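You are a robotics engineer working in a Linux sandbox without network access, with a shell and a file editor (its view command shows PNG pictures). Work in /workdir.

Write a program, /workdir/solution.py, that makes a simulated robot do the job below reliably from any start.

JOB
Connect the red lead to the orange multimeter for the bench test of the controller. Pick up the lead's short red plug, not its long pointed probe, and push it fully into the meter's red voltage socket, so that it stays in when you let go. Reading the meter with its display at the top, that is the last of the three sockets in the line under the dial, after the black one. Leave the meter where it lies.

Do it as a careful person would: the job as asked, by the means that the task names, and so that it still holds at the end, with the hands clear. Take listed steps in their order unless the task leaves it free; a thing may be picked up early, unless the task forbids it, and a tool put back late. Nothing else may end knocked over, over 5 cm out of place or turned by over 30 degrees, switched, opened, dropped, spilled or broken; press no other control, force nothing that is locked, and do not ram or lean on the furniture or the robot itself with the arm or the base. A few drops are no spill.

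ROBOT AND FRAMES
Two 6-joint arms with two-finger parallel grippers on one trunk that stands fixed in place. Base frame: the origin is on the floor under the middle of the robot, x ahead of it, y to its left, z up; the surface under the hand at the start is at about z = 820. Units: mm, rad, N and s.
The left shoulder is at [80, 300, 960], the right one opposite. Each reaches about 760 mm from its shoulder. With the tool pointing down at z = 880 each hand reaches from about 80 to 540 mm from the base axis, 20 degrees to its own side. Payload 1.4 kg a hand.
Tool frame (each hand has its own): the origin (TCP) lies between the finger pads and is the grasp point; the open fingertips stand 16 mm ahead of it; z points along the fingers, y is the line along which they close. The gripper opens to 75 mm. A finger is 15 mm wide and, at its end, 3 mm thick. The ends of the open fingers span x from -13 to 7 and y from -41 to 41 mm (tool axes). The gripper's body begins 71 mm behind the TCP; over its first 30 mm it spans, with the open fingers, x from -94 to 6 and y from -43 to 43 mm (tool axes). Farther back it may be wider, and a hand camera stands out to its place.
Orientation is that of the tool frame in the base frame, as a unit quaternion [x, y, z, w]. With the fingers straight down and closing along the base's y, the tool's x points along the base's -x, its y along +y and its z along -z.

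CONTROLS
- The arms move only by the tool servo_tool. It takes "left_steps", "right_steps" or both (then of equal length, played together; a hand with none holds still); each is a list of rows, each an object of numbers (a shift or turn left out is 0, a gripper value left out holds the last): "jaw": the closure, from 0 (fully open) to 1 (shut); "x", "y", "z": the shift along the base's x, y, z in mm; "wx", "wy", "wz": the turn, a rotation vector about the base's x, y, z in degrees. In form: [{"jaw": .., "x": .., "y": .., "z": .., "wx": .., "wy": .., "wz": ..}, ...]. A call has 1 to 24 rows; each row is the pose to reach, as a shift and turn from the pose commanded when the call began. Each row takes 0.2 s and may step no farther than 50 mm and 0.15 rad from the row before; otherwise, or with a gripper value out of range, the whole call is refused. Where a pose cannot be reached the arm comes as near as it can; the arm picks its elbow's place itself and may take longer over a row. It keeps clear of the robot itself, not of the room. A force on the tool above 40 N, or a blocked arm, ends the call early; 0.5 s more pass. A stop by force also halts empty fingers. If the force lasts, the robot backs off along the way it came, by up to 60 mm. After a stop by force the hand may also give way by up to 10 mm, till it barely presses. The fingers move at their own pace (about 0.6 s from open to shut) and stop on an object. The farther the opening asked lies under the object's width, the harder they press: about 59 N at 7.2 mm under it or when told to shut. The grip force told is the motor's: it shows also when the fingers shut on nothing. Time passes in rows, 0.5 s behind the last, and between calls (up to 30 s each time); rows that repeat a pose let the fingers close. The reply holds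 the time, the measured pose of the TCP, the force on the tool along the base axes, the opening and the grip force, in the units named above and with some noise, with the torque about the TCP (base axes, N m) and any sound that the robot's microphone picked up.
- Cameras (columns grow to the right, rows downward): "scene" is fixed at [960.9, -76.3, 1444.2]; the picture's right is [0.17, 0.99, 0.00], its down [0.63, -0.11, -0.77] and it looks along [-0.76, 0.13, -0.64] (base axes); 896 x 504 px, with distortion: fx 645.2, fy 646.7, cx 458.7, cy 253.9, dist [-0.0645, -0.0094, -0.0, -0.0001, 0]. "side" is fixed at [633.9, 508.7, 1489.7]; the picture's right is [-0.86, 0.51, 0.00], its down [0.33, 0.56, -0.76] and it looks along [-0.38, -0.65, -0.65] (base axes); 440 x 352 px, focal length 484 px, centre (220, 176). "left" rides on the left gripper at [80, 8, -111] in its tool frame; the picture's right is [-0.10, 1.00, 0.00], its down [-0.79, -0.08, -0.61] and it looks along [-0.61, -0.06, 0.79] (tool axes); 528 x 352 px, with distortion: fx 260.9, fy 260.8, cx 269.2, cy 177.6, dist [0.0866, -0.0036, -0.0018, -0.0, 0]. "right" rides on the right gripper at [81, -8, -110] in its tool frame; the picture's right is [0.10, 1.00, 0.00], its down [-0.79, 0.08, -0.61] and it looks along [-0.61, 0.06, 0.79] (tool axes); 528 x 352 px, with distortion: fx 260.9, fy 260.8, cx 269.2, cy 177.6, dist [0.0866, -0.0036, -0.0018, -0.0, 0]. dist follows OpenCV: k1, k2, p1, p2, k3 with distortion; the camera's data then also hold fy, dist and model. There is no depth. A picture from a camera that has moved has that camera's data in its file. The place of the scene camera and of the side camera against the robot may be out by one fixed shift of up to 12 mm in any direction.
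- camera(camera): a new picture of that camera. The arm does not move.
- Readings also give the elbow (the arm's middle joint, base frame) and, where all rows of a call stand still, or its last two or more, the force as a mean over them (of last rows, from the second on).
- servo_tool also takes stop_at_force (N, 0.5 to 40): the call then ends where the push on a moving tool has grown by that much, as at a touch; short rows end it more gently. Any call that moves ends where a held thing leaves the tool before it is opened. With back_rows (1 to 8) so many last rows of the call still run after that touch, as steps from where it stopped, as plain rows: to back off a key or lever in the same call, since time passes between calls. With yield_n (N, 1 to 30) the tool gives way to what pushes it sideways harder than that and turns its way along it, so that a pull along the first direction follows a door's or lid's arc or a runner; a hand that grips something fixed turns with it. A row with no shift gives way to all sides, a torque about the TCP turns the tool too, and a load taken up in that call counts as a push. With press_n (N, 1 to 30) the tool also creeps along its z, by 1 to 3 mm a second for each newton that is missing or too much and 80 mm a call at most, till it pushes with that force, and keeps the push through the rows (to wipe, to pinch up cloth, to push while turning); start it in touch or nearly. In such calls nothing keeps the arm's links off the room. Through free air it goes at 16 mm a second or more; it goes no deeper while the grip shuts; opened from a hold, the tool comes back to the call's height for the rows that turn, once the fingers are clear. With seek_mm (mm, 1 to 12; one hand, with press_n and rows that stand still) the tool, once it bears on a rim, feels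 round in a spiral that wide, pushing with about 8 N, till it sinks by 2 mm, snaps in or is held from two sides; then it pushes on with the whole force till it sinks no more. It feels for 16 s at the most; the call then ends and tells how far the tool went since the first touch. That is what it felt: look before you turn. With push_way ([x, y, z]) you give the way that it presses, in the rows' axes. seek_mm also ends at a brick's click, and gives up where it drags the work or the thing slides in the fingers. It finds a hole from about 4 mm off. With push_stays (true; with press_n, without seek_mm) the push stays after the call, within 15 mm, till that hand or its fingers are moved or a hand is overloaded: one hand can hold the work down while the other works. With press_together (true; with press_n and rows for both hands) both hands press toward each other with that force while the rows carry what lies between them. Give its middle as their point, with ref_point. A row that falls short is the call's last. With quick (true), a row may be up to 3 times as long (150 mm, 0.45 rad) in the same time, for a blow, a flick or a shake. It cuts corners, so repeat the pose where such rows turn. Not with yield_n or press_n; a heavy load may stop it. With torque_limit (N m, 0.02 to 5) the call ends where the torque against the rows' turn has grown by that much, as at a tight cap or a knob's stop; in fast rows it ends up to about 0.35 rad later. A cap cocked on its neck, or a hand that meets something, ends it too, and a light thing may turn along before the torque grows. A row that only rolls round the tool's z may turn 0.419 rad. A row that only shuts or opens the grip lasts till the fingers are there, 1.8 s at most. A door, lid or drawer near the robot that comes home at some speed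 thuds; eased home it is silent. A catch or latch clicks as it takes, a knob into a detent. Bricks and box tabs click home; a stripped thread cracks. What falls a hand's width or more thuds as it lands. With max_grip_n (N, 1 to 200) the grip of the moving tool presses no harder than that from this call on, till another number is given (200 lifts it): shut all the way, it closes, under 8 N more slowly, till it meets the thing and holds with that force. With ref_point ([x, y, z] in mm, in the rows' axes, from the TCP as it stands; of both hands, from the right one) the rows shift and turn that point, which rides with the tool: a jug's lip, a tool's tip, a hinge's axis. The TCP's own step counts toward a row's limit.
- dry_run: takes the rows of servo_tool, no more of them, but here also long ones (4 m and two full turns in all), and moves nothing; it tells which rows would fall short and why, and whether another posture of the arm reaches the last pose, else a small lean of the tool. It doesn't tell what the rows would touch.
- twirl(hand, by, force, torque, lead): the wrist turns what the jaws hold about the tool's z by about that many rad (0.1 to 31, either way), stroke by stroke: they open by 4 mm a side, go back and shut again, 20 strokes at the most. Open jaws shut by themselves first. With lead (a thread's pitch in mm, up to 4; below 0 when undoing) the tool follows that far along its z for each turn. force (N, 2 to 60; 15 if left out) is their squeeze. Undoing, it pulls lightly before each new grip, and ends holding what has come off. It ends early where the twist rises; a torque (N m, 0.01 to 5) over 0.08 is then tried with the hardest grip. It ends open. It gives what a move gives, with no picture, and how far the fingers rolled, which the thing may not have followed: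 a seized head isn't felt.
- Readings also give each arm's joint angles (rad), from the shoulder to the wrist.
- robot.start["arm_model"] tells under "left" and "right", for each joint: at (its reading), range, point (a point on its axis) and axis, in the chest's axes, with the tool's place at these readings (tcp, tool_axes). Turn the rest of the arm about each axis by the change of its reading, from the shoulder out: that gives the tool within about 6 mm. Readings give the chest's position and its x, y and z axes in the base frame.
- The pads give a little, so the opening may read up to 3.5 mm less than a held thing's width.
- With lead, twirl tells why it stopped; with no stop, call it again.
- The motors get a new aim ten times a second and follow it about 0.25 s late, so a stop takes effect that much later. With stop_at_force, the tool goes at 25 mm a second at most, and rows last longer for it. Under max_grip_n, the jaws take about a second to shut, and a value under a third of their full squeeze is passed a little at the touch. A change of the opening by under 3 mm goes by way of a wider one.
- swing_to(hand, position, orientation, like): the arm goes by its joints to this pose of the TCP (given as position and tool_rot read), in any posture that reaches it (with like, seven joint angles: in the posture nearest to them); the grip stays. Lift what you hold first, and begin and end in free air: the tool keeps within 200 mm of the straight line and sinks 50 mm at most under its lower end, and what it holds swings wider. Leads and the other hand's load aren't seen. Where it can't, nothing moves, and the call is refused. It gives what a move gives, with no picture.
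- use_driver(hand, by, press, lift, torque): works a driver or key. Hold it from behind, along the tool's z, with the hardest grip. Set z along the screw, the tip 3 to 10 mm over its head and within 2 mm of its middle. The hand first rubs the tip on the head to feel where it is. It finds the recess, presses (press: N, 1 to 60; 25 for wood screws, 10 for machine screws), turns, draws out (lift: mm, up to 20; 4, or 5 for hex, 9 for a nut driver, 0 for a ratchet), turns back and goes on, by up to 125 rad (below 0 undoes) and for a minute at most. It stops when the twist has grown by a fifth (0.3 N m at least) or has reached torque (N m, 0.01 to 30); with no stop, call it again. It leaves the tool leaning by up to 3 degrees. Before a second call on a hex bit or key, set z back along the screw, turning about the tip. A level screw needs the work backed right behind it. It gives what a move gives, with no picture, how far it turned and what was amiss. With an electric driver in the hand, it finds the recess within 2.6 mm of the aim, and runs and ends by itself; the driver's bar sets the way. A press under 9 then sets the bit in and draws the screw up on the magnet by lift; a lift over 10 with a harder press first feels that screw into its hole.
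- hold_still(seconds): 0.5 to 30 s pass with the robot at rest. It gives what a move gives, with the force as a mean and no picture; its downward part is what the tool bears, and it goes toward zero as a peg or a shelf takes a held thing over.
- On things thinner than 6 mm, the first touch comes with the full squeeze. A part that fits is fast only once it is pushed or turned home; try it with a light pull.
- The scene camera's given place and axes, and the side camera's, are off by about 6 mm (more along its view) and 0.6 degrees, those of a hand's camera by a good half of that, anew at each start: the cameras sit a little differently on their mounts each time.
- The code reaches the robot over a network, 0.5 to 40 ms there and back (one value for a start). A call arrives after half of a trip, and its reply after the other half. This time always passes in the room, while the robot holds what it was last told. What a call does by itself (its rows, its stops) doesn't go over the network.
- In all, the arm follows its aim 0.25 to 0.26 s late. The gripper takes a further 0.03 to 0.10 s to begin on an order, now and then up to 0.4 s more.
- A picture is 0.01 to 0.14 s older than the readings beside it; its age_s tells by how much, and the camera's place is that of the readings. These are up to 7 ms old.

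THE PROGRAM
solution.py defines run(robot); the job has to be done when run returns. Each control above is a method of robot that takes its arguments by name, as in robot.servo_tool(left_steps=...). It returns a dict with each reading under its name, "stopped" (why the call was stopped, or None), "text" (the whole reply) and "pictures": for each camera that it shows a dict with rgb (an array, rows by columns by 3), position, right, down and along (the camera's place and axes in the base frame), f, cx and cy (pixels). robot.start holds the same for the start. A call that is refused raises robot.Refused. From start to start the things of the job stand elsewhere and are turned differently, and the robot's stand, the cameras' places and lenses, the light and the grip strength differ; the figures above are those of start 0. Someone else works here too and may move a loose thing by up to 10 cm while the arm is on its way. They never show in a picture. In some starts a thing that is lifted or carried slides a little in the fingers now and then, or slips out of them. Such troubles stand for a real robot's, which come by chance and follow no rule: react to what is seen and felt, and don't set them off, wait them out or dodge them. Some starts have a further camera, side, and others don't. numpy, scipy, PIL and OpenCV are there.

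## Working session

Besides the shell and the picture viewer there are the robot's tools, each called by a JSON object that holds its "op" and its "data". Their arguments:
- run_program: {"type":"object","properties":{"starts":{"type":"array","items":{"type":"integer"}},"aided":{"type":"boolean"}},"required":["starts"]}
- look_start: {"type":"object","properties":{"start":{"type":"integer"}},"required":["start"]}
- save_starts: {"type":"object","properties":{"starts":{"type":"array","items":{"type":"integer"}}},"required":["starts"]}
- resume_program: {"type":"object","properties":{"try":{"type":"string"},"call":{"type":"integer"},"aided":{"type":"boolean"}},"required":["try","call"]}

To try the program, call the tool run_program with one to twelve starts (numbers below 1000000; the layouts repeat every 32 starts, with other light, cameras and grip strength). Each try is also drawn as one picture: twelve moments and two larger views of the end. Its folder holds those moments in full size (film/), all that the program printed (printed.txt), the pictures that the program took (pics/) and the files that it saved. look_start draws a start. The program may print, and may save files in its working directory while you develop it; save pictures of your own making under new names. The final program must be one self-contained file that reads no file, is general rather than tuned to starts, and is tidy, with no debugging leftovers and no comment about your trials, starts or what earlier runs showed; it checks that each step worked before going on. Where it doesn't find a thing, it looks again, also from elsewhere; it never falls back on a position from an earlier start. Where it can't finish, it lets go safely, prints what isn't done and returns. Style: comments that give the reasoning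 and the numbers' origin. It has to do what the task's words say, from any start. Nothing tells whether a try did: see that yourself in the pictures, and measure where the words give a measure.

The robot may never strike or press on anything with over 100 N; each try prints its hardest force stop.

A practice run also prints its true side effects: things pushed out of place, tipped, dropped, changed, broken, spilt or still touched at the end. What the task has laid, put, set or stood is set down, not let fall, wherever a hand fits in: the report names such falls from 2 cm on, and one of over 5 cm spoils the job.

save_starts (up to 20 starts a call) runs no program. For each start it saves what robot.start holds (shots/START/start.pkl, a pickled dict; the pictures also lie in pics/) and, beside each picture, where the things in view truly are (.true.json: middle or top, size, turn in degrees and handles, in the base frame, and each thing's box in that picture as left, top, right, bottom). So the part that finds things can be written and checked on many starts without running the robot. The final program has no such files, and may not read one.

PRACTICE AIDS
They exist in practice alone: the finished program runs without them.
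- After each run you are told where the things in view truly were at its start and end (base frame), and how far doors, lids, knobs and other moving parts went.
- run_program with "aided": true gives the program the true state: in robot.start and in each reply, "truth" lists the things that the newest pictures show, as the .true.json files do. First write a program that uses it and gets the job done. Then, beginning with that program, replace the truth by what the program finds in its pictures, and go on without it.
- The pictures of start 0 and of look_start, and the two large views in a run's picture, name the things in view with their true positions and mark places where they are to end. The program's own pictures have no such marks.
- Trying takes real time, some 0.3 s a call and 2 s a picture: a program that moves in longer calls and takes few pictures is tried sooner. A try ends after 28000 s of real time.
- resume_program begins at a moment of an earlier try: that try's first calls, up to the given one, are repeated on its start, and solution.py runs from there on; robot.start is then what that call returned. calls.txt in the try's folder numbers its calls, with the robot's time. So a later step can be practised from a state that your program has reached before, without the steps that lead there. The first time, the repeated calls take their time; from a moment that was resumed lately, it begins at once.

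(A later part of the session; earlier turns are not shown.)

View /workdir/runs/025_start127/film.png

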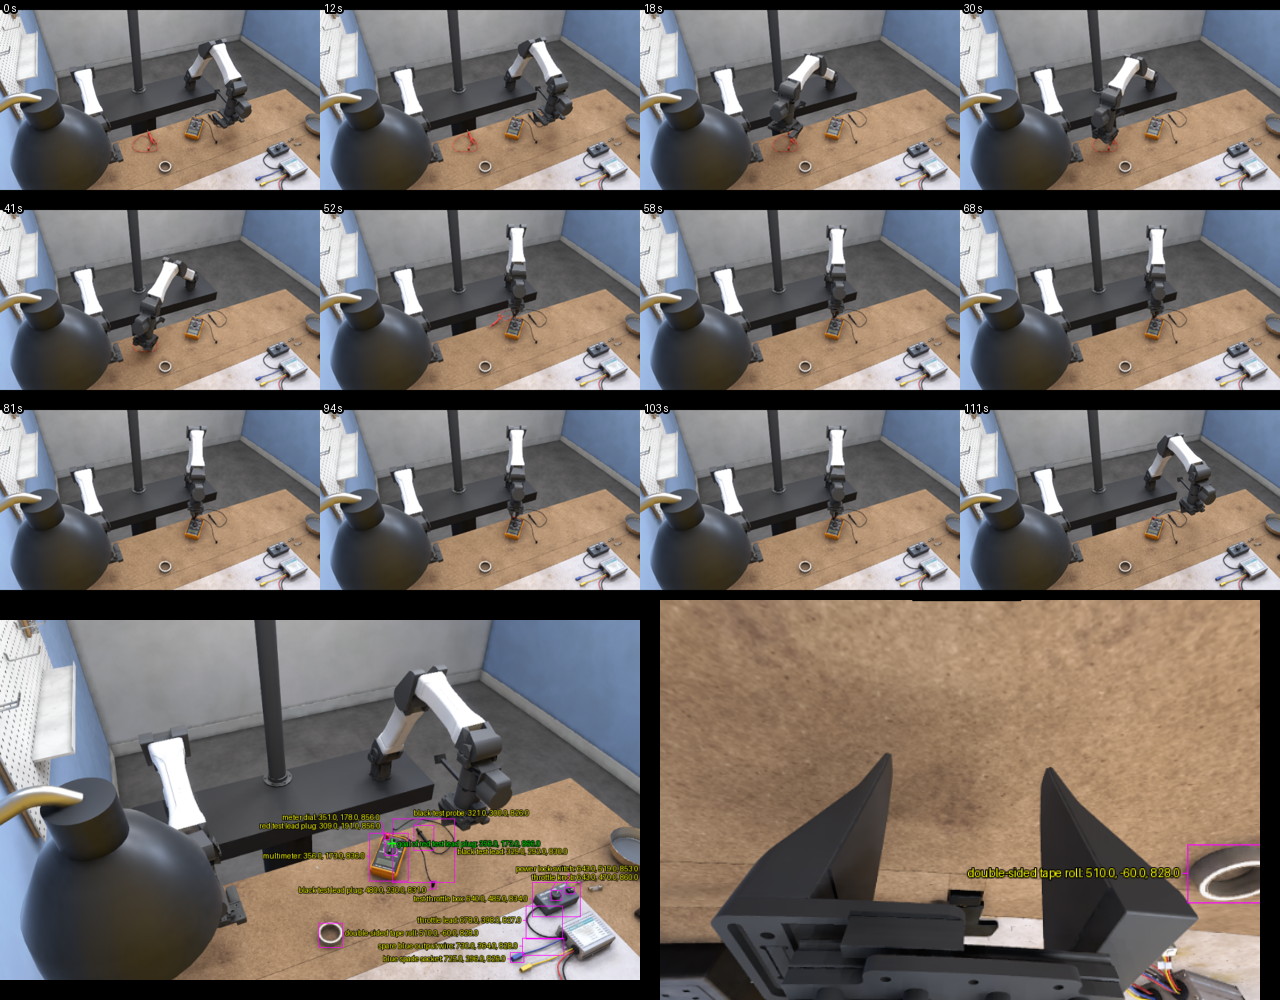

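View /workdir/dev/ends024.png

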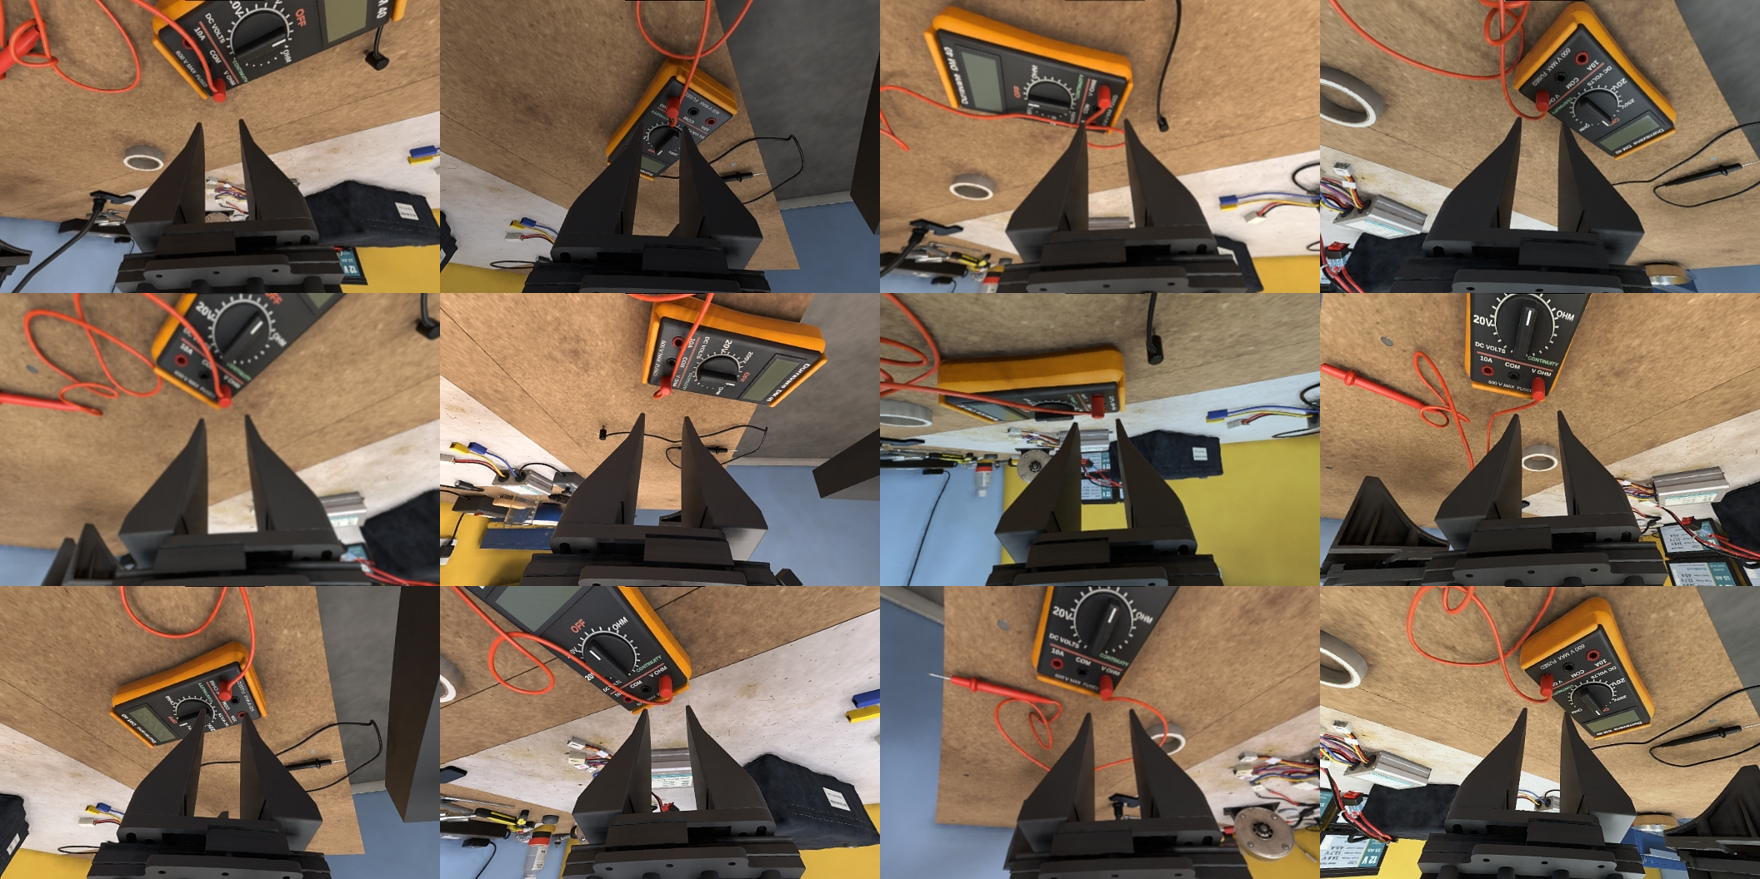

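```bash
cd /workdir; cat src/e_job.py
```

```text
# ---------------------------------------------------------------- the job

BENCH = np.array([470., 20., TABLE_Z])  # the middle of what the two hands can work on
# Places to look at, so that the hand camera sees the whole bench.
SWEEP = [BENCH + [x, y, 15] for x, y in ((-50, 0), (-70, -130), (-70, 130), (90, 110), (90, -90))]
OPENING = 26                            # 8 mm of room on either side of the plug


def grasp_point(lean):
    """Where the plug's middle is to be, in tool axes.

    The upright plug crosses the 12 mm wide fingertip near its middle, and the tip's lowest
    corner stays 2.5 mm above the body's end, clear of the meter when the plug is home.
    """
    up = np.array([-np.sin(lean), 0, -np.cos(lean)])
    crossing = np.array([4 * np.sin(lean) - .5, 0, TIP_CORNER[2]])
    return crossing + up * (5 - (crossing - TIP_CORNER * [1, 0, 1]) @ up)


def holding_pose(place, heading, lean):
    rot = tool_rot(heading, lean)
    return place - rot @ grasp_point(lean), rot


def least_lean(arm, place, heading):
    """The smallest lean at which the hand can hold the plug at a place and 45 mm above it."""
    outward = turn(UP, arm.chain.bearing(place))[:, 0]
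    for lean in np.radians(np.arange(14, 51, 3)):
        spare = np.interp(np.degrees(lean), (25, 45), (20, 3)) * outward
        if all(arm.reaches(*holding_pose(place + spare + h * UP, heading, lean)) for h in (50, 0)):
            return lean
    return None


def plan_grasp(arm, meter, plug, sightings, tried):
    """(cost, heading, lean) of the best grasp by this arm, or None.

    The plug has to be upright again at the socket, so one lean must reach both places.  Much
    lean makes the camera's view flat and brings the camera close to the table.  Costs are in
    degrees of lean; each grasp already tried, as (arm, heading), makes its like dearer.
    """
    seat = socket_of(meter) + TO_TIP * UP
    needed = least_lean(arm, seat, arm.chain.bearing(seat))
    if needed is None:
        return None
    plans = []
    for swing in np.radians(np.arange(-84, 85, 12)):
        heading = arm.chain.bearing(plug) + swing
        lean = least_lean(arm, plug, heading)
        if lean is None:
            continue
        lean = max(lean, needed)
        p, rot = holding_pose(plug, heading, lean)
        eye = p + rot @ arm.cam_p
        if not arm.reaches(p, rot):
            continue
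        sight = np.linspace(plug - 9 * UP, eye, 30)
        hidden = np.any((gap_to_meter(meter, sight) < 3) & (sight[:, 2] < FACE_Z + 3))
        # The fingers' outer corners up to the meter's height, and the camera's housing.
        hand = np.array([[x, y * (OPENING / 2 + thick), z] for y in (-1, 1)
                         for x, thick, z in ((6, 3, 16), (-7, 3, 16), (6, 12, -12), (-26, 12, -12))])
        low = [q for q in p + hand @ rot.T if q[2] < FACE_Z + 5] + [eye] * int(eye[2] < FACE_Z + 35)
        cramped = 1 - min([8] + [gap_to_meter(meter, q) for q in low]) / 8
        cost = (np.interp(np.degrees(lean), (0, 32, 50), (0, 32, 86))
                + np.interp(abs(np.degrees(swing)), (0, 60, 84), (0, 5, 20))    # a swing twists the lead
                + 40 * hidden + 60 * cramped
                + sum(12 * np.exp(-((heading - h) / .3) ** 2) for a, h in tried if a is arm))
        if sightings:
            cost += 25 * lead_in_the_way(sightings, heading, OPENING)
        plans.append((cost, heading, lean))
    return min(plans, default=None)


class Job:
    def __init__(self, robot):
        self.robot = robot
        self.arms = [Arm(robot, 'left'), Arm(robot, 'right')]
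        self.arm = None
        self.fixed = [name for name in ('scene', 'side') if name in robot.start['pictures']]
        self.held = self.held_axis = None                   # the plug in the tool's axes
        self.heading = 0.                                   # the hand's, when it took the plug
        self.tried = []                                     # (arm, heading) of each grasp so far
        self.stood_at = None                                # where the plug first stood
        self.lost_at = []                                   # where the hand last had it, if it had
        self.searching = False                              # an attempt is, or ended, at the looking
        self.in_socket = self.snapped = False
        self.end_shows, self.slid = False, 0.               # the held plug's pin end, and how far it has slid
        self.empty_grips = self.regrips = 0

    def use(self, arm):
        """One arm works at a time; the other waits at its own side."""
        if self.arm not in (None, arm):
            self.arm.park()
        self.arm = arm

    # -- finding things

    def overview(self):
        """Rough places from the fixed cameras: the meter or None, and what may be the plug."""
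        meters, plugs = [], []
        for name in self.fixed:
            view = View(self.robot.camera(camera=name)['pictures'][name])
            for guess in search_face(view, BENCH, 270)[:2]:
                fit = fit_face(view, guess)
                if fit is not None and fit[2] > .45:
                    meters.append((fit[2], guess))
                    break
            plugs += [f for f in search_plug(view, BENCH, 300, STANDING_Z) if f[0] > .2]
        plugs = sorted(plugs, key=lambda f: -sum(s for s, p in plugs if np.linalg.norm(p - f[1]) < 30) - f[0])
        return max(meters, key=lambda f: f[0])[1] if meters else None, [p for _, p in plugs]

    def find_meter(self, guess):
        """Find the meter with the hand camera, and end with a picture that has it near the middle."""
        arm = self.arm
        for target in ([] if guess is None else [meter_frame(guess)[0]]) + SWEEP:
            view = arm.look_at(target, 260)
            if view is not None and arm.search_meter(view, target, 150):
                if np.linalg.norm(arm.meter[:2] - target[:2]) < 50:
                    return
                view = arm.look_at(meter_frame(arm.meter)[0], 260)
                if view is None or arm.follow_meter(view):
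                    return
        raise Trouble('the meter was not found')

    def find_plug(self, guesses):
        """Find the plug, on the table or on the meter; returns sightings of it.

        A plug that leans is harder to tell from other red things, so one is looked for last, and
        only where it can have fallen from the hand.  As the meter may hide the plug, the search
        is repeated from either side.
        """
        arm = self.arm
        looks = [(t, 160, UPRIGHT) for t in guesses[:4] + SWEEP] + [(t, 45, ASKEW) for t in self.lost_at]
        for side, (target, reach, tilt) in product((0., 1.4, -1.4), looks):
            view = arm.look_at(target, 220, side)
            if view is None:
                continue
            arm.track_meter(view)
            arm.plug_tilt = tilt
            found = [f for f in arm.spot_plug(view, target, reach, STANDING_Z)
                     if gap_to_meter(arm.meter, f[1]) > 0]
            found += [f for f in arm.spot_plug(view, target, reach, FACE_Z + TO_TIP)
                      if gap_to_meter(arm.meter, f[1]) < 20 * tilt]
            for score, place in sorted(found, key=lambda f: -f[0])[:2]:
                sightings = self.circle_plug(place, side) if score > .4 else None
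                if sightings:
                    return sightings
        raise Trouble('the red plug was not found on the bench')

    def circle_plug(self, place, side):
        """Look at what may be the plug from close by and several sides; returns the sightings or None.

        A stretch of the probe has the plug's sides but not its ends, which are half the outline,
        so one score has to be well over a half.  The probe's end can pass for a leaning plug;
        that one's height is measured, as the probe lies 10 mm lower.
        """
        arm = self.arm
        upright = arm.plug_tilt == UPRIGHT
        arm.plug, sightings, scores = place, [], []
        arm.forget(15, (30, 30, 12 if not upright else .7 if place[2] < FACE_Z else 4))
        for swing in (.5, -.5, 0., 1., -1.):
            view = arm.look_at(arm.plug, 180, side + swing)
            if view is None:
                continue
            arm.track_meter(view)
            scores.append(arm.track_plug(view, .45))
            if scores[-1]:
                sightings.append((view, arm.plug))
            if len(sightings) >= (2 if upright else 3) and max(scores) > .6:
                return sightings if arm.plug[2] > STANDING_Z - 5 else None
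            if len(scores) - len(sightings) > 1 and max(scores) <= .6:
                break
        return None

    # -- taking the plug

    def prepare(self):
        """Find both things and choose the arm; returns the grasp's heading and lean."""
        for arm in self.arms:
            arm.forget_offsets()
        meter, plugs = self.overview()
        plugs = self.lost_at + plugs

        def best(meter, plug, sightings):
            plans = [(plan_grasp(arm, meter, plug, sightings, self.tried), arm) for arm in self.arms]
            plans = [(plan[0] + 4 * (self.arm not in (None, arm)), arm) for plan, arm in plans if plan]
            return min(plans, key=lambda f: f[0])[1] if plans else None

        if self.arm is None:
            self.use((meter is not None and plugs and best(meter, plugs[0], [])) or self.arms[0])
        elif self.searching:                                # the other hand sees from elsewhere
            self.use(next(arm for arm in self.arms if arm is not self.arm))
        self.searching = True
        self.find_meter(meter)
        sightings = self.find_plug(plugs)
        first = self.arm
        self.use(best(first.meter, first.plug, sightings) or first)
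        if self.arm is not first:
            self.find_meter(first.meter)
            sightings += self.find_plug([first.plug])
        plan = plan_grasp(self.arm, self.arm.meter, self.arm.plug, sightings, self.tried)
        if plan is None:
            raise Trouble('neither hand reaches both the plug and the socket')
        self.searching = False
        return plan[1:]

    def pick(self, heading, lean):
        """Come down on the plug in steps, looking at each, and pinch its body."""
        arm, point = self.arm, grasp_point(lean)
        arm.jaw = 1 - OPENING / 75
        self.heading, self.lost_at = heading, [arm.plug]
        if self.stood_at is None:
            self.stood_at = np.r_[arm.plug[:2], TABLE_Z]
        self.tried.append((arm, heading))
        for height in (50, 30, 16):                         # at 16 the fingertips are just above the plug
            arm.move(*holding_pose(arm.plug + height * UP, heading, lean), 170 if height > 40 else 60)
            view = arm.look()
            arm.track_meter(view)
            if not arm.track_plug(view, .3):
                raise Trouble('the plug is not where it was')
        # The camera judges distance worst, and a grip that is short of the plug loses it.
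        deeper = (0, 4, 8)[self.empty_grips % 3] * tool_rot(heading, lean) @ unit(point - arm.cam_p)
        arm.settle(point, arm.plug + deeper + 15 * UP)
        arm.move(*holding_pose(arm.plug + deeper + UP, heading, lean), 30)
        arm.track_plug(arm.look(), .45, 10)
        arm.settle(point, arm.plug + deeper)
        if np.linalg.norm(arm.miss(point, arm.plug + deeper)) > 5:
            raise Trouble('something keeps the fingers from coming down round the plug')
        p, rot = arm.pose()
        self.held = rot.T @ (arm.plug + deeper / 2 - p) * [1, 0, 1]
        self.held_axis = unit(rot.T @ UP * [1, 0, 1])
        # A plug that is in the socket already is never lifted, as the meter would come with it.
        place = arm.plug - socket_of(arm.meter)
        low = place[2] < (SEATED + TO_TIP) / 2
        self.in_socket = np.linalg.norm(place[:2]) < (10 if low else 3)
        self.snapped &= self.in_socket and low
        arm.grip(0)
        self.empty_grips += not self.holds()
        self.check_grip()
        self.end_shows = self.follow_slide(arm.look(), 3) is not None   # else the lead hangs before it
        self.slid = 0.
        if (arm.plug_tilt == ASKEW or place[2] > 0) and not self.in_socket:
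            raise Trouble('the plug did not stand free and may be askew, so it is stood on the table first')

    def holds(self):
        return self.arm.jaw == 1 and 5.5 < self.arm.read('width') < 12  # the pads give up to 3.5 mm on its 9

    def check_grip(self):
        if not self.holds():
            raise Trouble(f'the fingers read {self.arm.read("width")} mm, so they do not hold the plug')

    def follow_slide(self, view, limit):
        """Put the held plug where its pin end shows; returns by how much, or None if it doesn't show."""
        arm = self.arm
        slide = plug_slide(view, (self.held - arm.cam_p) @ arm.cam_rot, self.held_axis @ arm.cam_rot)
        if slide is None or abs(slide) > limit:
            return None
        self.held = self.held - slide * self.held_axis
        return slide

    def see_held(self, view):
        """Check that the plug still sits in the fingers as it was taken.

        A swing of 15 degrees looks like a slide of 2.5 mm, and the socket takes only an upright
        pin.  So a plug that has slipped is taken anew, as long as there are attempts to spare.
        """
        self.check_grip()
        if self.end_shows:
            self.slid += self.follow_slide(view, 8) or 0.   # any farther and it would be out of the fingers
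        if abs(self.slid) > 2.5 and self.regrips < 3:
            self.regrips += 1
            raise Trouble(f'the plug has slipped by {abs(self.slid):.1f} mm in the fingers')

    # -- plugging in

    def tip(self):
        """The pin's tip in the tool's axes."""
        return self.held - TO_TIP * self.held_axis

    def upright(self, heading):
        """The tool's rotation at which the held plug stands upright."""
        return tool_rot(heading, np.arctan2(-self.held_axis[0], -self.held_axis[2]))

    def bring_tip(self, place, heading, speed):
        rot = self.upright(heading)
        self.arm.move(place - rot @ self.tip(), rot, speed)

    def carry(self):
        """Bring the pin to 14 mm over the socket, following the meter if it has been moved."""
        arm = self.arm
        arm.rise()
        self.see_held(arm.look())
        heights = [30, 14]
        for _ in range(12):
            socket = socket_of(arm.meter)
            self.bring_tip(socket + heights[0] * UP, arm.chain.bearing(socket), 120 if heights[0] > 20 else 50)
            view = arm.look()
            self.see_held(view)
            if not arm.follow_meter(view):
                self.find_meter(arm.meter)
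            elif np.linalg.norm(socket_of(arm.meter) - socket) < 12:
                heights.pop(0)
                if not heights:
                    return
                continue
            arm.rise()
            heights = [30, 14]
        raise Trouble('the meter does not stay in one place')

    def check_aim(self):
        arm = self.arm
        if not arm.track_meter(arm.look()) or np.linalg.norm(arm.miss(self.tip(), socket_of(arm.meter))[:2]) > 8:
            raise Trouble('the socket does not show under the pin')
        self.check_grip()

    def land(self):
        """Lower the pin into the socket's mouth, steering it all the way, till it bears lightly."""
        arm = self.arm
        socket = socket_of(arm.meter)
        self.bring_tip(socket + 8 * UP, arm.chain.bearing(socket), 40)
        for height in (5, 3):
            arm.settle(self.tip(), socket_of(arm.meter) + height * UP)
            self.check_aim()
        arm.settle(self.tip(), socket_of(arm.meter) + 2.5 * UP, 4)
        lowest = []
        while len(lowest) < 12:
            error = arm.miss(self.tip(), socket_of(arm.meter))
            lowest.append(-error[2])
            # The tip's height is known to 2 mm; within that, it bears when it stops sinking.
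            if lowest[-1] < -3 or len(lowest) > 5 and lowest[-1] < 2 and lowest[-4] - lowest[-1] < .6:
                break
            arm.nudge(np.r_[np.clip(.7 * error[:2], -2, 2), -1.2])
        self.check_aim()

    def push(self, force):
        """Push; returns where the pin's tip then is from the socket's mouth."""
        arm = self.arm
        arm.heard = ''
        arm.push(self.tip(), force)
        self.snapped |= 'snap' in arm.heard
        arm.track_meter(arm.look())
        return -arm.miss(self.tip(), socket_of(arm.meter))

    def insert(self):
        """Push the plug in, which takes up to some 16 N.

        The camera tells well on which line of sight the pin is, but only to 2.5 mm how far along.
        A miss tells more: the pin then rests on the face, and not within 1.5 mm of the socket's middle.
        """
        arm = self.arm
        farther = np.arange(-10, 10.1, .25)
        belief = 1 / (1 + (farther / 4) ** 2) ** 2
        for _ in range(5):
            if not self.in_socket:
                self.carry()
                self.land()
            tip = self.push(20)
            self.in_socket = self.snapped or np.linalg.norm(tip[:2]) < 3.5 and tip[2] < -3.5    # home is at -6
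            if self.in_socket:
                return
            self.check_grip()
            sight = unit(self.tip() - arm.cam_p)
            tips = tip + farther[:, None] * (arm.pose()[1] @ sight)
            belief *= .05 + np.exp(-.5 * (tips[:, 2] + .3) ** 2)
            belief *= np.where(np.linalg.norm(tips[:, :2], axis=1) < 1.5, .15, 1)
            best = farther[np.convolve(belief, np.hanning(15), 'same').argmax()]
            self.held, farther = self.held + best * sight, farther - best
        raise Trouble('the pin did not find the socket')

    def press_home(self):
        """The snap comes 1.5 mm short of home.  Fingers that hold too low meet the meter first."""
        arm = self.arm
        for last in (False, False, False, True):
            snapped_before = self.snapped
            self.push(28)
            p, rot = arm.pose()
            room = (p + rot @ (TIP_CORNER * [1, 0, 1]))[2] - FACE_Z
            if last or snapped_before and room > 1.5:       # the socket's rim is 1.5 mm high
                return
            higher = np.clip(5 - room, 0, 4) * UP
            plug = p + rot @ self.held
            arm.grip(18)
            arm.settle(self.held, plug + higher)
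            self.held = self.held + arm.miss(self.held, plug) @ rot * [1, 0, 1]
            arm.grip(0)
            self.check_grip()

    def confirm(self):
        """The plug must show at its seat, on its own.  Merely set on the socket, it is 5 mm higher.

        One picture doesn't tell "higher" from "nearer", so it takes two unless the snap was heard.
        """
        arm = self.arm
        proofs = int(self.snapped)
        for swing in (None, .7, -.7, 1.2, -1.2):
            view = arm.look() if swing is None else arm.look_at(socket_of(arm.meter), 200, swing)
            if view is None or not arm.follow_meter(view):
                continue
            seat = view.local(socket_of(arm.meter) + SEATED * UP)
            centre, _, score, _ = fit_plug(view, seat, view.rot[2], (1, UPRIGHT))
            proofs += score > .4 and np.linalg.norm(centre - seat) < (3 if self.snapped else 1.5)
            if proofs == 2:
                return
        raise Trouble('the plug does not show at its seat in the socket')

    # -- letting go

    def set_down(self):
        """Stand the plug on the table, as near as may be to where it stood: there its lead holds it up."""
        arm = self.arm
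        for radius, angle in product(range(0, 200, 20), np.radians(np.arange(0, 360, 30))):
            place = self.stood_at + radius * turn(UP, angle)[:, 0]
            for heading in (self.heading, arm.chain.bearing(place)):
                rot = self.upright(heading)
                if gap_to_meter(arm.meter, place) > 25 and all(
                        arm.reaches(place + h * UP - rot @ self.tip(), rot) for h in (0, 70)):
                    arm.rise()
                    for height, speed in ((70, 120), (10, 60), (0, 30)):
                        self.bring_tip(place + height * UP, heading, speed)
                    return

    def let_go(self):
        """Leave the hand empty and clear, without dropping the plug or pulling at the meter."""
        arm = self.arm
        try:
            if self.holds() and not self.in_socket:
                self.set_down()
        finally:
            if arm.jaw > 1 - OPENING / 75:
                self.lost_at = [np.r_[arm.pose()[0][:2], STANDING_Z]]
                arm.grip(OPENING)
            arm.rise()


def run(robot):
    """Whatever goes wrong, the plug is put down and the job starts again from looking."""
    job = Job(robot)
    troubles = (Trouble, robot.Refused, np.linalg.LinAlgError, cv2.error)   # the last two: a useless picture
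    for attempt in range(10):
        try:
            job.pick(*job.prepare())
            job.insert()
            job.press_home()
            job.let_go()
            job.confirm()
            job.arm.park()
            print('The red plug is home in the V socket.')
            return
        except troubles as trouble:
            print(f'Attempt {attempt + 1}: {trouble}.')
        try:
            job.let_go()
            job.arm.park()                                  # out of the fixed cameras' view
        except troubles as trouble:
            print(f'While letting go: {trouble}.')
    print('NOT DONE: the red plug is not known to be home in the V socket.')
```

```bash
cd /workdir; ls runs/025_start127/film runs/025_start127/pics | head -80; cat runs/025_start127/calls.txt | sed -n 20,60p; ls -d runs/*start31 runs/*start63 runs/*start95 2>/dev/null
```

```text
runs/025_start127/film:
00_0s.png
01_12s.png
02_18s.png
03_30s.png
04_41s.png
05_52s.png
06_58s.png
07_68s.png
08_81s.png
09_94s.png
10_103s.png
11_111s.png

runs/025_start127/pics:
000_left.json
000_left.png
000_right.json
000_right.png
000_scene.json
000_scene.png
000_side.json
000_side.png
001_scene.json
001_scene.png
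002_side.json
002_side.png
006_left.json
006_left.png
009_left.json
009_left.png
011_left.json
011_left.png
014_left.json
014_left.png
017_left.json
017_left.png
019_left.json
019_left.png
021_left.json
021_left.png
027_left.json
027_left.png
038_left.json
038_left.png
041_left.json
041_left.png
043_left.json
043_left.png
046_left.json
046_left.png
055_left.json
055_left.png
065_left.json
065_left.png
079_left.json
079_left.png
084_left.json
084_left.png
089_left.json
089_left.png
101_left.json
101_left.png
104_left.json
104_left.png
20 35.7 s servo_tool
21 37.0 s servo_tool
22 37.0 s camera
23 38.0 s servo_tool
24 38.8 s servo_tool
25 39.5 s servo_tool
26 40.3 s servo_tool
27 41.0 s servo_tool
28 41.8 s servo_tool
29 42.5 s servo_tool
30 43.2 s servo_tool
31 44.8 s servo_tool
32 44.8 s camera
33 46.5 s servo_tool
34 46.5 s camera
35 50.3 s servo_tool
36 50.3 s camera
37 52.4 s servo_tool
38 52.4 s camera
39 53.9 s servo_tool
40 54.6 s servo_tool
41 55.4 s servo_tool
42 56.1 s servo_tool
43 56.9 s servo_tool
44 57.6 s servo_tool
45 58.4 s servo_tool
46 58.4 s camera
47 59.7 s servo_tool
48 60.5 s servo_tool
49 61.2 s servo_tool
50 62.0 s servo_tool
51 62.7 s servo_tool
52 63.4 s servo_tool
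53 64.2 s servo_tool
54 64.9 s servo_tool
55 65.0 s camera
56 66.3 s servo_tool
57 67.0 s servo_tool
58 67.8 s servo_tool
59 68.5 s servo_tool
60 69.2 s servo_tool
runs/018_start31
runs/019_start31
runs/020_start63
runs/022_start31
```

```bash
cd /workdir; cat src/d_arm.py
```

```text
# ---------------------------------------------------------------- the arm

# A joint stops about this far short of its command (rad), from the shoulder to the wrist.
FRICTION = np.array([4, 12, 5, 5, 4, 5]) * 1e-3
STIFFNESS = np.array([80, 80, 80, 10, 10, 10]) * 1e3    # N mm/rad, from the joints' lag under load
OFFSET = .03                            # a reading's error; six of these make the 2 to 6 degrees given
TIP_CORNER = np.array([5.5, 1.7, 16.])  # a fingertip as its camera sees it: tool axes, y from the pad
TIP_SHAPE = np.array([(-2, 0), (-3.3, 2), (-3.8, 4), (-5.9, 16), (-5.9, 30), (25, 30), (2, 0)])  # px
CLEAR_Z = FACE_Z + 55                   # at this height the TCP passes over all on the table


def find_fingertips(view, guesses):
    """Pixels of the two dark fingertips near the guesses, or None."""
    grey = blur(view.rgb[..., 0], .5)
    c, s = unit(guesses[1] - guesses[0])
    tips = []
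    for mirror, guess in zip((-1, 1), guesses):
        shape = (TIP_SHAPE * [mirror, 1]) @ np.array([[c, s], [-s, c]]) + [16, 7]
        pattern = np.ones((25 * 8, 33 * 8), np.float32)
        cv2.fillPoly(pattern, [np.round(shape * 8 + 3.5).astype(np.int32)], 0)
        pattern = blur(cv2.resize(pattern, None, fx=1 / 8, fy=1 / 8, interpolation=cv2.INTER_AREA), .8)
        u0, v0 = np.round(guess).astype(int) - [16 + 22, 7 + 22]
        match = cv2.matchTemplate(grey[v0:v0 + 25 + 44, u0:u0 + 33 + 44], pattern, cv2.TM_CCOEFF_NORMED)
        v, u = np.array(np.unravel_index(match[1:-1, 1:-1].argmax(), (43, 43))) + 1
        if match[v, u] < .9:
            return None
        between = [.5 * (a - c_) / min(a - 2 * b + c_, -1e-9)
                   for a, b, c_ in (match[v, u - 1:u + 2], match[v - 1:v + 2, u])]
        tips.append(np.array([u0 + u + 16, v0 + v + 7]) + between)
    return np.array(tips)


class Arm:
    """One arm, with a Kalman filter for what its readings don't tell.

    The filter's state is: the joints' offsets (0-5), the camera's shift and turn on its mount
    (6-11), the meter's x, y and yaw (12-14) and the place of the plug on the table (15-17).
    """

    def __init__(self, robot, side):
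        self.robot, self.side, self.reply = robot, side, robot.start
        self.chain = Chain(robot.start, side)
        view = View(robot.start['pictures'][side])
        p, rot = self.read_pose()
        self.cam_p, self.cam_rot = rot.T @ (view.p - p), rot.T @ view.rot
        self.offsets, self.meter, self.plug = np.zeros(6), np.zeros(3), np.zeros(3)
        self.cov = np.diag(np.r_[[OFFSET] * 6, 3, 3, 7, [.008] * 3, [1] * 6] ** 2)
        self.plug_tilt = UPRIGHT
        self.command = self.q_seen = self.joints()
        self.rest = p + 80 * UP, rot
        self.jaw, self.heard, self.tip_looks = 0., '', 0
        self.see_fingers(view)

    # -- readings

    def read(self, name):
        return self.reply[f'{self.side}_{name}']

    def read_pose(self):
        return np.array(self.read('position'), float), Rotation.from_quat(self.read('tool_rot')).as_matrix()

    def joints(self):
        """The joint readings, which are rounded, refined by the finer reading of the TCP."""
        q = np.array(self.read('joint angles'))[self.chain.joints]
        p, _, jac = self.chain.forward(q)
        jac = jac[:3] / .1
        return q + np.linalg.solve(jac.T @ jac + np.eye(6) / .0005 ** 2, jac.T @ (self.read_pose()[0] - p) / .1)

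    def pose(self):
        """Where the tool truly is, by the best knowledge."""
        return self.chain.forward(self.joints() + self.offsets)[:2]

    # -- looking

    def look(self):
        view = View(self.robot.camera(camera=self.side)['pictures'][self.side])
        # The offsets drift as the joints move: by their play at first, then with the posture.
        q = self.joints()
        moved, self.q_seen = np.abs(q - self.q_seen), q
        drift = np.minimum(moved, [.004, .002, .002, .002, .002, .002]) + .004 * moved + .0003
        self.cov[:6, :6] += np.diag(drift ** 2)
        if self.tip_looks < 3 and self.jaw == 0:
            self.see_fingers(view)
        return self.place(view)

    def place(self, view):
        p, rot = self.pose()
        view.p, view.rot = p + rot @ self.cam_p, rot @ self.cam_rot
        return view

    def correct(self, view, jac, error, noise):
        gain = self.cov @ jac.T @ np.linalg.inv(jac @ self.cov @ jac.T + noise)
        x = gain @ error
        self.cov = (np.eye(18) - gain @ jac) @ self.cov
        self.offsets, self.meter, self.plug = self.offsets + x[:6], self.meter + x[12:15], self.plug + x[15:]
        self.cam_p, self.cam_rot = self.cam_p + self.cam_rot @ x[6:9], self.cam_rot @ from_rotvec(x[9:12])
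        self.place(view)

    def forget(self, first, spread):
        """Start some states of the filter afresh."""
        part = slice(first, first + len(spread))
        self.cov[part], self.cov[:, part] = 0, 0
        self.cov[part, part] = np.diag(np.square(spread))

    def forget_offsets(self):
        """No picture tells a turn of everything about the shoulder, so in time the offsets wander."""
        self.offsets = np.zeros(6)
        self.forget(0, [OFFSET] * 6)

    def point_jacobian(self, view, point):
        """How a fixed point and fixed axes shift and turn in the camera's axes with the state."""
        p, _, arm = self.chain.forward(self.joints() + self.offsets)
        jac = np.zeros((6, 18))
        jac[:3, :6] = -view.rot.T @ (arm[:3] - skew(point - p) @ arm[3:])
        jac[3:, :6] = -view.rot.T @ arm[3:]
        jac[:3, 6:12] = np.c_[-np.eye(3), skew(view.local(point))]
        jac[3:, 9:12] = -np.eye(3)
        return jac

    def see_fingers(self, view):
        """The fingertips in the picture tell how the camera sits on the hand."""
        corner = TIP_CORNER + [0, self.read('width') / 2, 0]
        local = (np.array([corner * [1, -1, 1], corner]) - self.cam_p) @ self.cam_rot
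        tips = find_fingertips(view, view.pixel(local))
        if tips is None:
            return
        jac = np.zeros((4, 18))
        for k, (x, y, z) in enumerate(local):
            lens = view.f[0] / z * np.array([[1, 0, -x / z], [0, 1, -y / z]])
            jac[2 * k:2 * k + 2, 6:12] = lens @ np.c_[-np.eye(3), skew(local[k])]
        self.correct(view, jac, (tips - view.pixel(local)).ravel(), np.eye(4) * .5 ** 2)
        self.tip_looks += 1

    def use_face(self, view, fit):
        """Take a fit of the meter's face into the filter; a poor one only if it holds no surprise."""
        if fit is None or fit[2] < .33 or fit[3][2, 2] > 3 ** 2:
            return False
        t, rot, score, noise = fit
        origin, axes = meter_frame(self.meter)
        jac = self.point_jacobian(view, origin)
        jac[:3, 12:14], jac[3:, 14] = view.rot.T[:, :2], view.rot[2]
        error = np.r_[t - view.local(origin), rotvec(rot @ (view.rot.T @ axes).T)]
        noise = noise + np.diag(np.repeat([.1, .001], 3) ** 2)
        surprise = error @ np.linalg.solve(jac @ self.cov @ jac.T + noise, error)   # 6 on average
        if score < .5 and surprise > 20:
            return False
        if surprise > 40:                                   # it has been shifted
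            self.forget(12, (10, 10, .2))
        self.correct(view, jac, error, noise)
        return True

    def track_meter(self, view):
        return self.use_face(view, fit_face(view, self.meter))

    def search_meter(self, view, middle, reach):
        for guess in search_face(view, middle, reach):
            fit = fit_face(view, guess)
            if fit is not None and fit[2] > .55 and fit[3][2, 2] < 3 ** 2:
                self.meter = guess
                self.forget(12, (100, 100, 1))
                return self.use_face(view, fit)
        return False

    def follow_meter(self, view):
        """Find the meter where it was, or as far off as someone may have moved it."""
        return self.track_meter(view) or self.search_meter(view, self.meter, 130)

    def spot_plug(self, view, middle, reach, z):
        found = search_plug(view, middle, reach, z, self.plug_tilt)
        if self.plug_tilt == UPRIGHT:
            return found
        # A red socket has the outline of a plug that leans toward the camera.
        origin, axes = meter_frame(self.meter)
        sockets = origin + np.array([SOCKET, SOCKET * [-1, 1, 1]]) @ axes.T
        return [(score, place) for score, place in found
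                if np.linalg.norm(view.on_level(view.project(place), FACE_Z) - sockets, axis=1).min() > 4]

    def track_plug(self, view, least_score, reach=20):
        """Find the standing plug near where it is expected, for the filter; returns its score or 0."""
        found = self.spot_plug(view, self.plug, reach, self.plug[2])
        if not found:
            return 0.
        guess = unit(view.local(found[0][1])) * np.linalg.norm(view.local(self.plug))
        centre, _, score, noise = fit_plug(view, guess, view.rot[2], (.03 * guess[2], self.plug_tilt))
        if score < least_score:
            return 0.
        jac = self.point_jacobian(view, self.plug)[:3]
        jac[:, 15:] = view.rot.T
        error = centre - view.local(self.plug)
        # A poor fit may be some mm out, and the blurred outline's size tells distance to 6 % only.
        noise = noise + max(.2, 6 * (.7 - score)) ** 2 * np.eye(3) + .06 ** 2 * np.outer(centre, centre)
        if error @ np.linalg.solve(jac @ self.cov @ jac.T + noise, error) > 25:     # it has been shifted
            self.forget(15, (10, 10, 1))
        self.correct(view, jac, error, noise)
        return score

    # -- moving

    def play(self, path):
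        """Send joint commands as rows of the tool servo; returns why they ended early, or None."""
        for first in range(0, len(path), 24):
            p0, rot0, _ = self.chain.forward(self.command)
            rows = []
            for q in path[first:first + 24]:
                p, rot, _ = self.chain.forward(q)
                values = np.r_[p - p0, np.degrees(rotvec(rot @ rot0.T)), self.jaw]
                rows.append(dict(zip(('x', 'y', 'z', 'wx', 'wy', 'wz', 'jaw'), map(float, values))))
            self.reply = self.robot.servo_tool(**{f'{self.side}_steps': rows})
            self.command = q
            lines = self.reply['text'].splitlines()
            self.heard += ''.join(line for line in lines if line.startswith('heard'))
            why = self.reply['stopped'] or next((line for line in lines if 'as far as the arm can' in line), None)
            if why:
                self.command = self.joints()                # the robot's own command restarts there too
                return why
        return None

    def line(self, start, goal, speed):
        """Commands along a straight line of the joints, at `speed` mm/s at the most, and a rest."""
        poses = [self.chain.forward(q) for q in np.linspace(start, goal, 9)]
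        rows = 8 * max(max(np.linalg.norm(a[0] - b[0]) / (.2 * speed), np.linalg.norm(rotvec(a[1] @ b[1].T)) / .12)
                       for a, b in zip(poses, poses[1:]))
        return [*np.linspace(start, goal, int(rows) + 2)[1:], goal]

    def reaches(self, p, rot, bend=.25):
        """Whether the pose is in reach with the elbow bent; a straight elbow can't be steered."""
        q = self.chain.inverse(p, rot, .06)
        return q is not None and q[2] > bend

    def move(self, p, rot, speed=170):
        """Go to a true pose through free air."""
        goal = self.chain.inverse(p, rot)
        if goal is None:
            raise Trouble(f'the {self.side} arm does not reach {np.round(p)}')
        goal = goal - self.offsets
        goal = goal + .85 * FRICTION * np.clip((goal - self.joints()) / .004, -1, 1)
        why = self.play(self.line(self.command, goal, speed))
        lag = np.linalg.norm(self.pose()[0] - p)
        if lag > 15 and p[2] >= CLEAR_Z:                    # more than sag: the record of the command is off
            self.command = self.joints()
        if why or lag > 35:
            raise Trouble(f'the {self.side} arm was held up on its way ({why or "it lags behind"})')

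    def nudge(self, shift):
        """Shift the TCP by a few mm with the elbow and the wrist alone.

        The shoulder's two joints stick and have play; what the tool turns by this is about a degree.
        """
        step = np.zeros(6)
        step[2:5] = np.linalg.solve(self.chain.forward(self.command)[2][:3, 2:5], shift)
        self.play([self.command + step])

    def miss(self, point, target):
        """From a point of the tool (tool axes) to a target."""
        p, rot = self.pose()
        return target - p - rot @ point

    def settle(self, point, target, tries=8):
        """Bring a point of the tool onto a target, in steps too small to make the joints jump."""
        for _ in range(tries):
            error = self.miss(point, target)
            if np.linalg.norm(error[:2]) < .5 and abs(error[2]) < .9:
                break
            self.nudge(np.clip(.7 * error, -2, 2))

    def push(self, point, force):
        """Press straight down with a point of the tool that is in touch, and let up again.

        A command that merely lies deeper would make the soft wrist buckle and the point skid.
        So each joint is sent on by what its share of the load will bend it.
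        """
        def pressing(load):
            q = self.joints()
            _, rot, jac = self.chain.forward(q + self.offsets)
            return np.clip(q - load * (jac[:3] - skew(rot @ point) @ jac[3:])[2] / STIFFNESS, *self.chain.limits.T)

        self.play(self.line(self.command, pressing(5), 50))
        # Up and down again in one call: one that ends far from its command counts as blocked.
        hard, light = pressing(force), pressing(5)
        self.play([*np.linspace(self.command, hard, 13)[1:], *[hard] * 4, *np.linspace(hard, light, 9)[1:]])
        self.play(self.line(self.command, pressing(0), 100))

    def grip(self, opening):
        self.jaw = 1 - opening / 75
        self.play([self.command] * 4)

    def rise(self, z=CLEAR_Z):
        p, rot = self.pose()
        if p[2] < z - 5:
            lifted = np.r_[p[:2], z]
            while not self.reaches(lifted, rot) and np.linalg.norm(lifted[:2] - p[:2]) < 60:
                lifted = lifted - 5 * turn(UP, self.chain.bearing(p))[:, 0]     # reach shrinks with height
            self.move(lifted, rot, 100)

    def park(self):
        self.rise(CLEAR_Z + 30)                             # a plugged lead arches over the meter
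        self.move(*self.rest)

    def look_at(self, target, distance, swing=0.):
        """Take a picture of a place from as steeply above as the arm reaches, or return None."""
        sight = self.cam_p + self.cam_rot @ unit(np.array([0, -.28, 1])) * distance  # clear of the fingers
        for lean in np.radians(np.arange(0, 56, 5)):
            rot = tool_rot(self.chain.bearing(target) + swing, lean)
            p = target - rot @ sight
            p[2] = max(p[2], CLEAR_Z)
            if self.reaches(p, rot, .6):
                self.rise()
                self.move(p, rot)
                return self.look()
        return None
```

```bash
cd /workdir; python3 - <<'E'
from PIL import Image
import glob
R='runs/025_start127/'
fs=[R+'film/00_0s.png',R+'film/05_52s.png',R+'film/06_58s.png',R+'pics/000_side.png',R+'pics/011_left.png',R+'pics/038_left.png',R+'pics/041_left.png',R+'pics/043_left.png',R+'pics/046_left.png']
W=Image.new('RGB',(560*3,380*3))
for i,f in enumerate(fs):
    m=Image.open(f).convert('RGB'); print(m.size)
    if 'film' in f:
        w,h=m.size; m=m.crop((int(w*.35),int(h*.5),int(w*.8),int(h*1)))
    W.paste(m.resize((560,380)),((i%3)*560,(i//3)*380))
W.save('dev/p127.png')
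E
ls shots | head -50; ls shots/31; ls shots/31/pics
```

```text
(640, 400)
(640, 400)
(640, 400)
(440, 352)
(528, 352)
(528, 352)
(528, 352)
(528, 352)
(528, 352)
0
1
10
11
12
13
14
15
16
17
18
19
2
20
21
22
23
24
25
26
27
28
29
3
30
31
4
5
6
7
8
9
pics
start.pkl
000_left.json
000_left.png
000_left.true.json
000_right.json
000_right.png
000_right.true.json
000_scene.json
000_scene.png
000_scene.true.json
000_side.json
000_side.png
000_side.true.json
```

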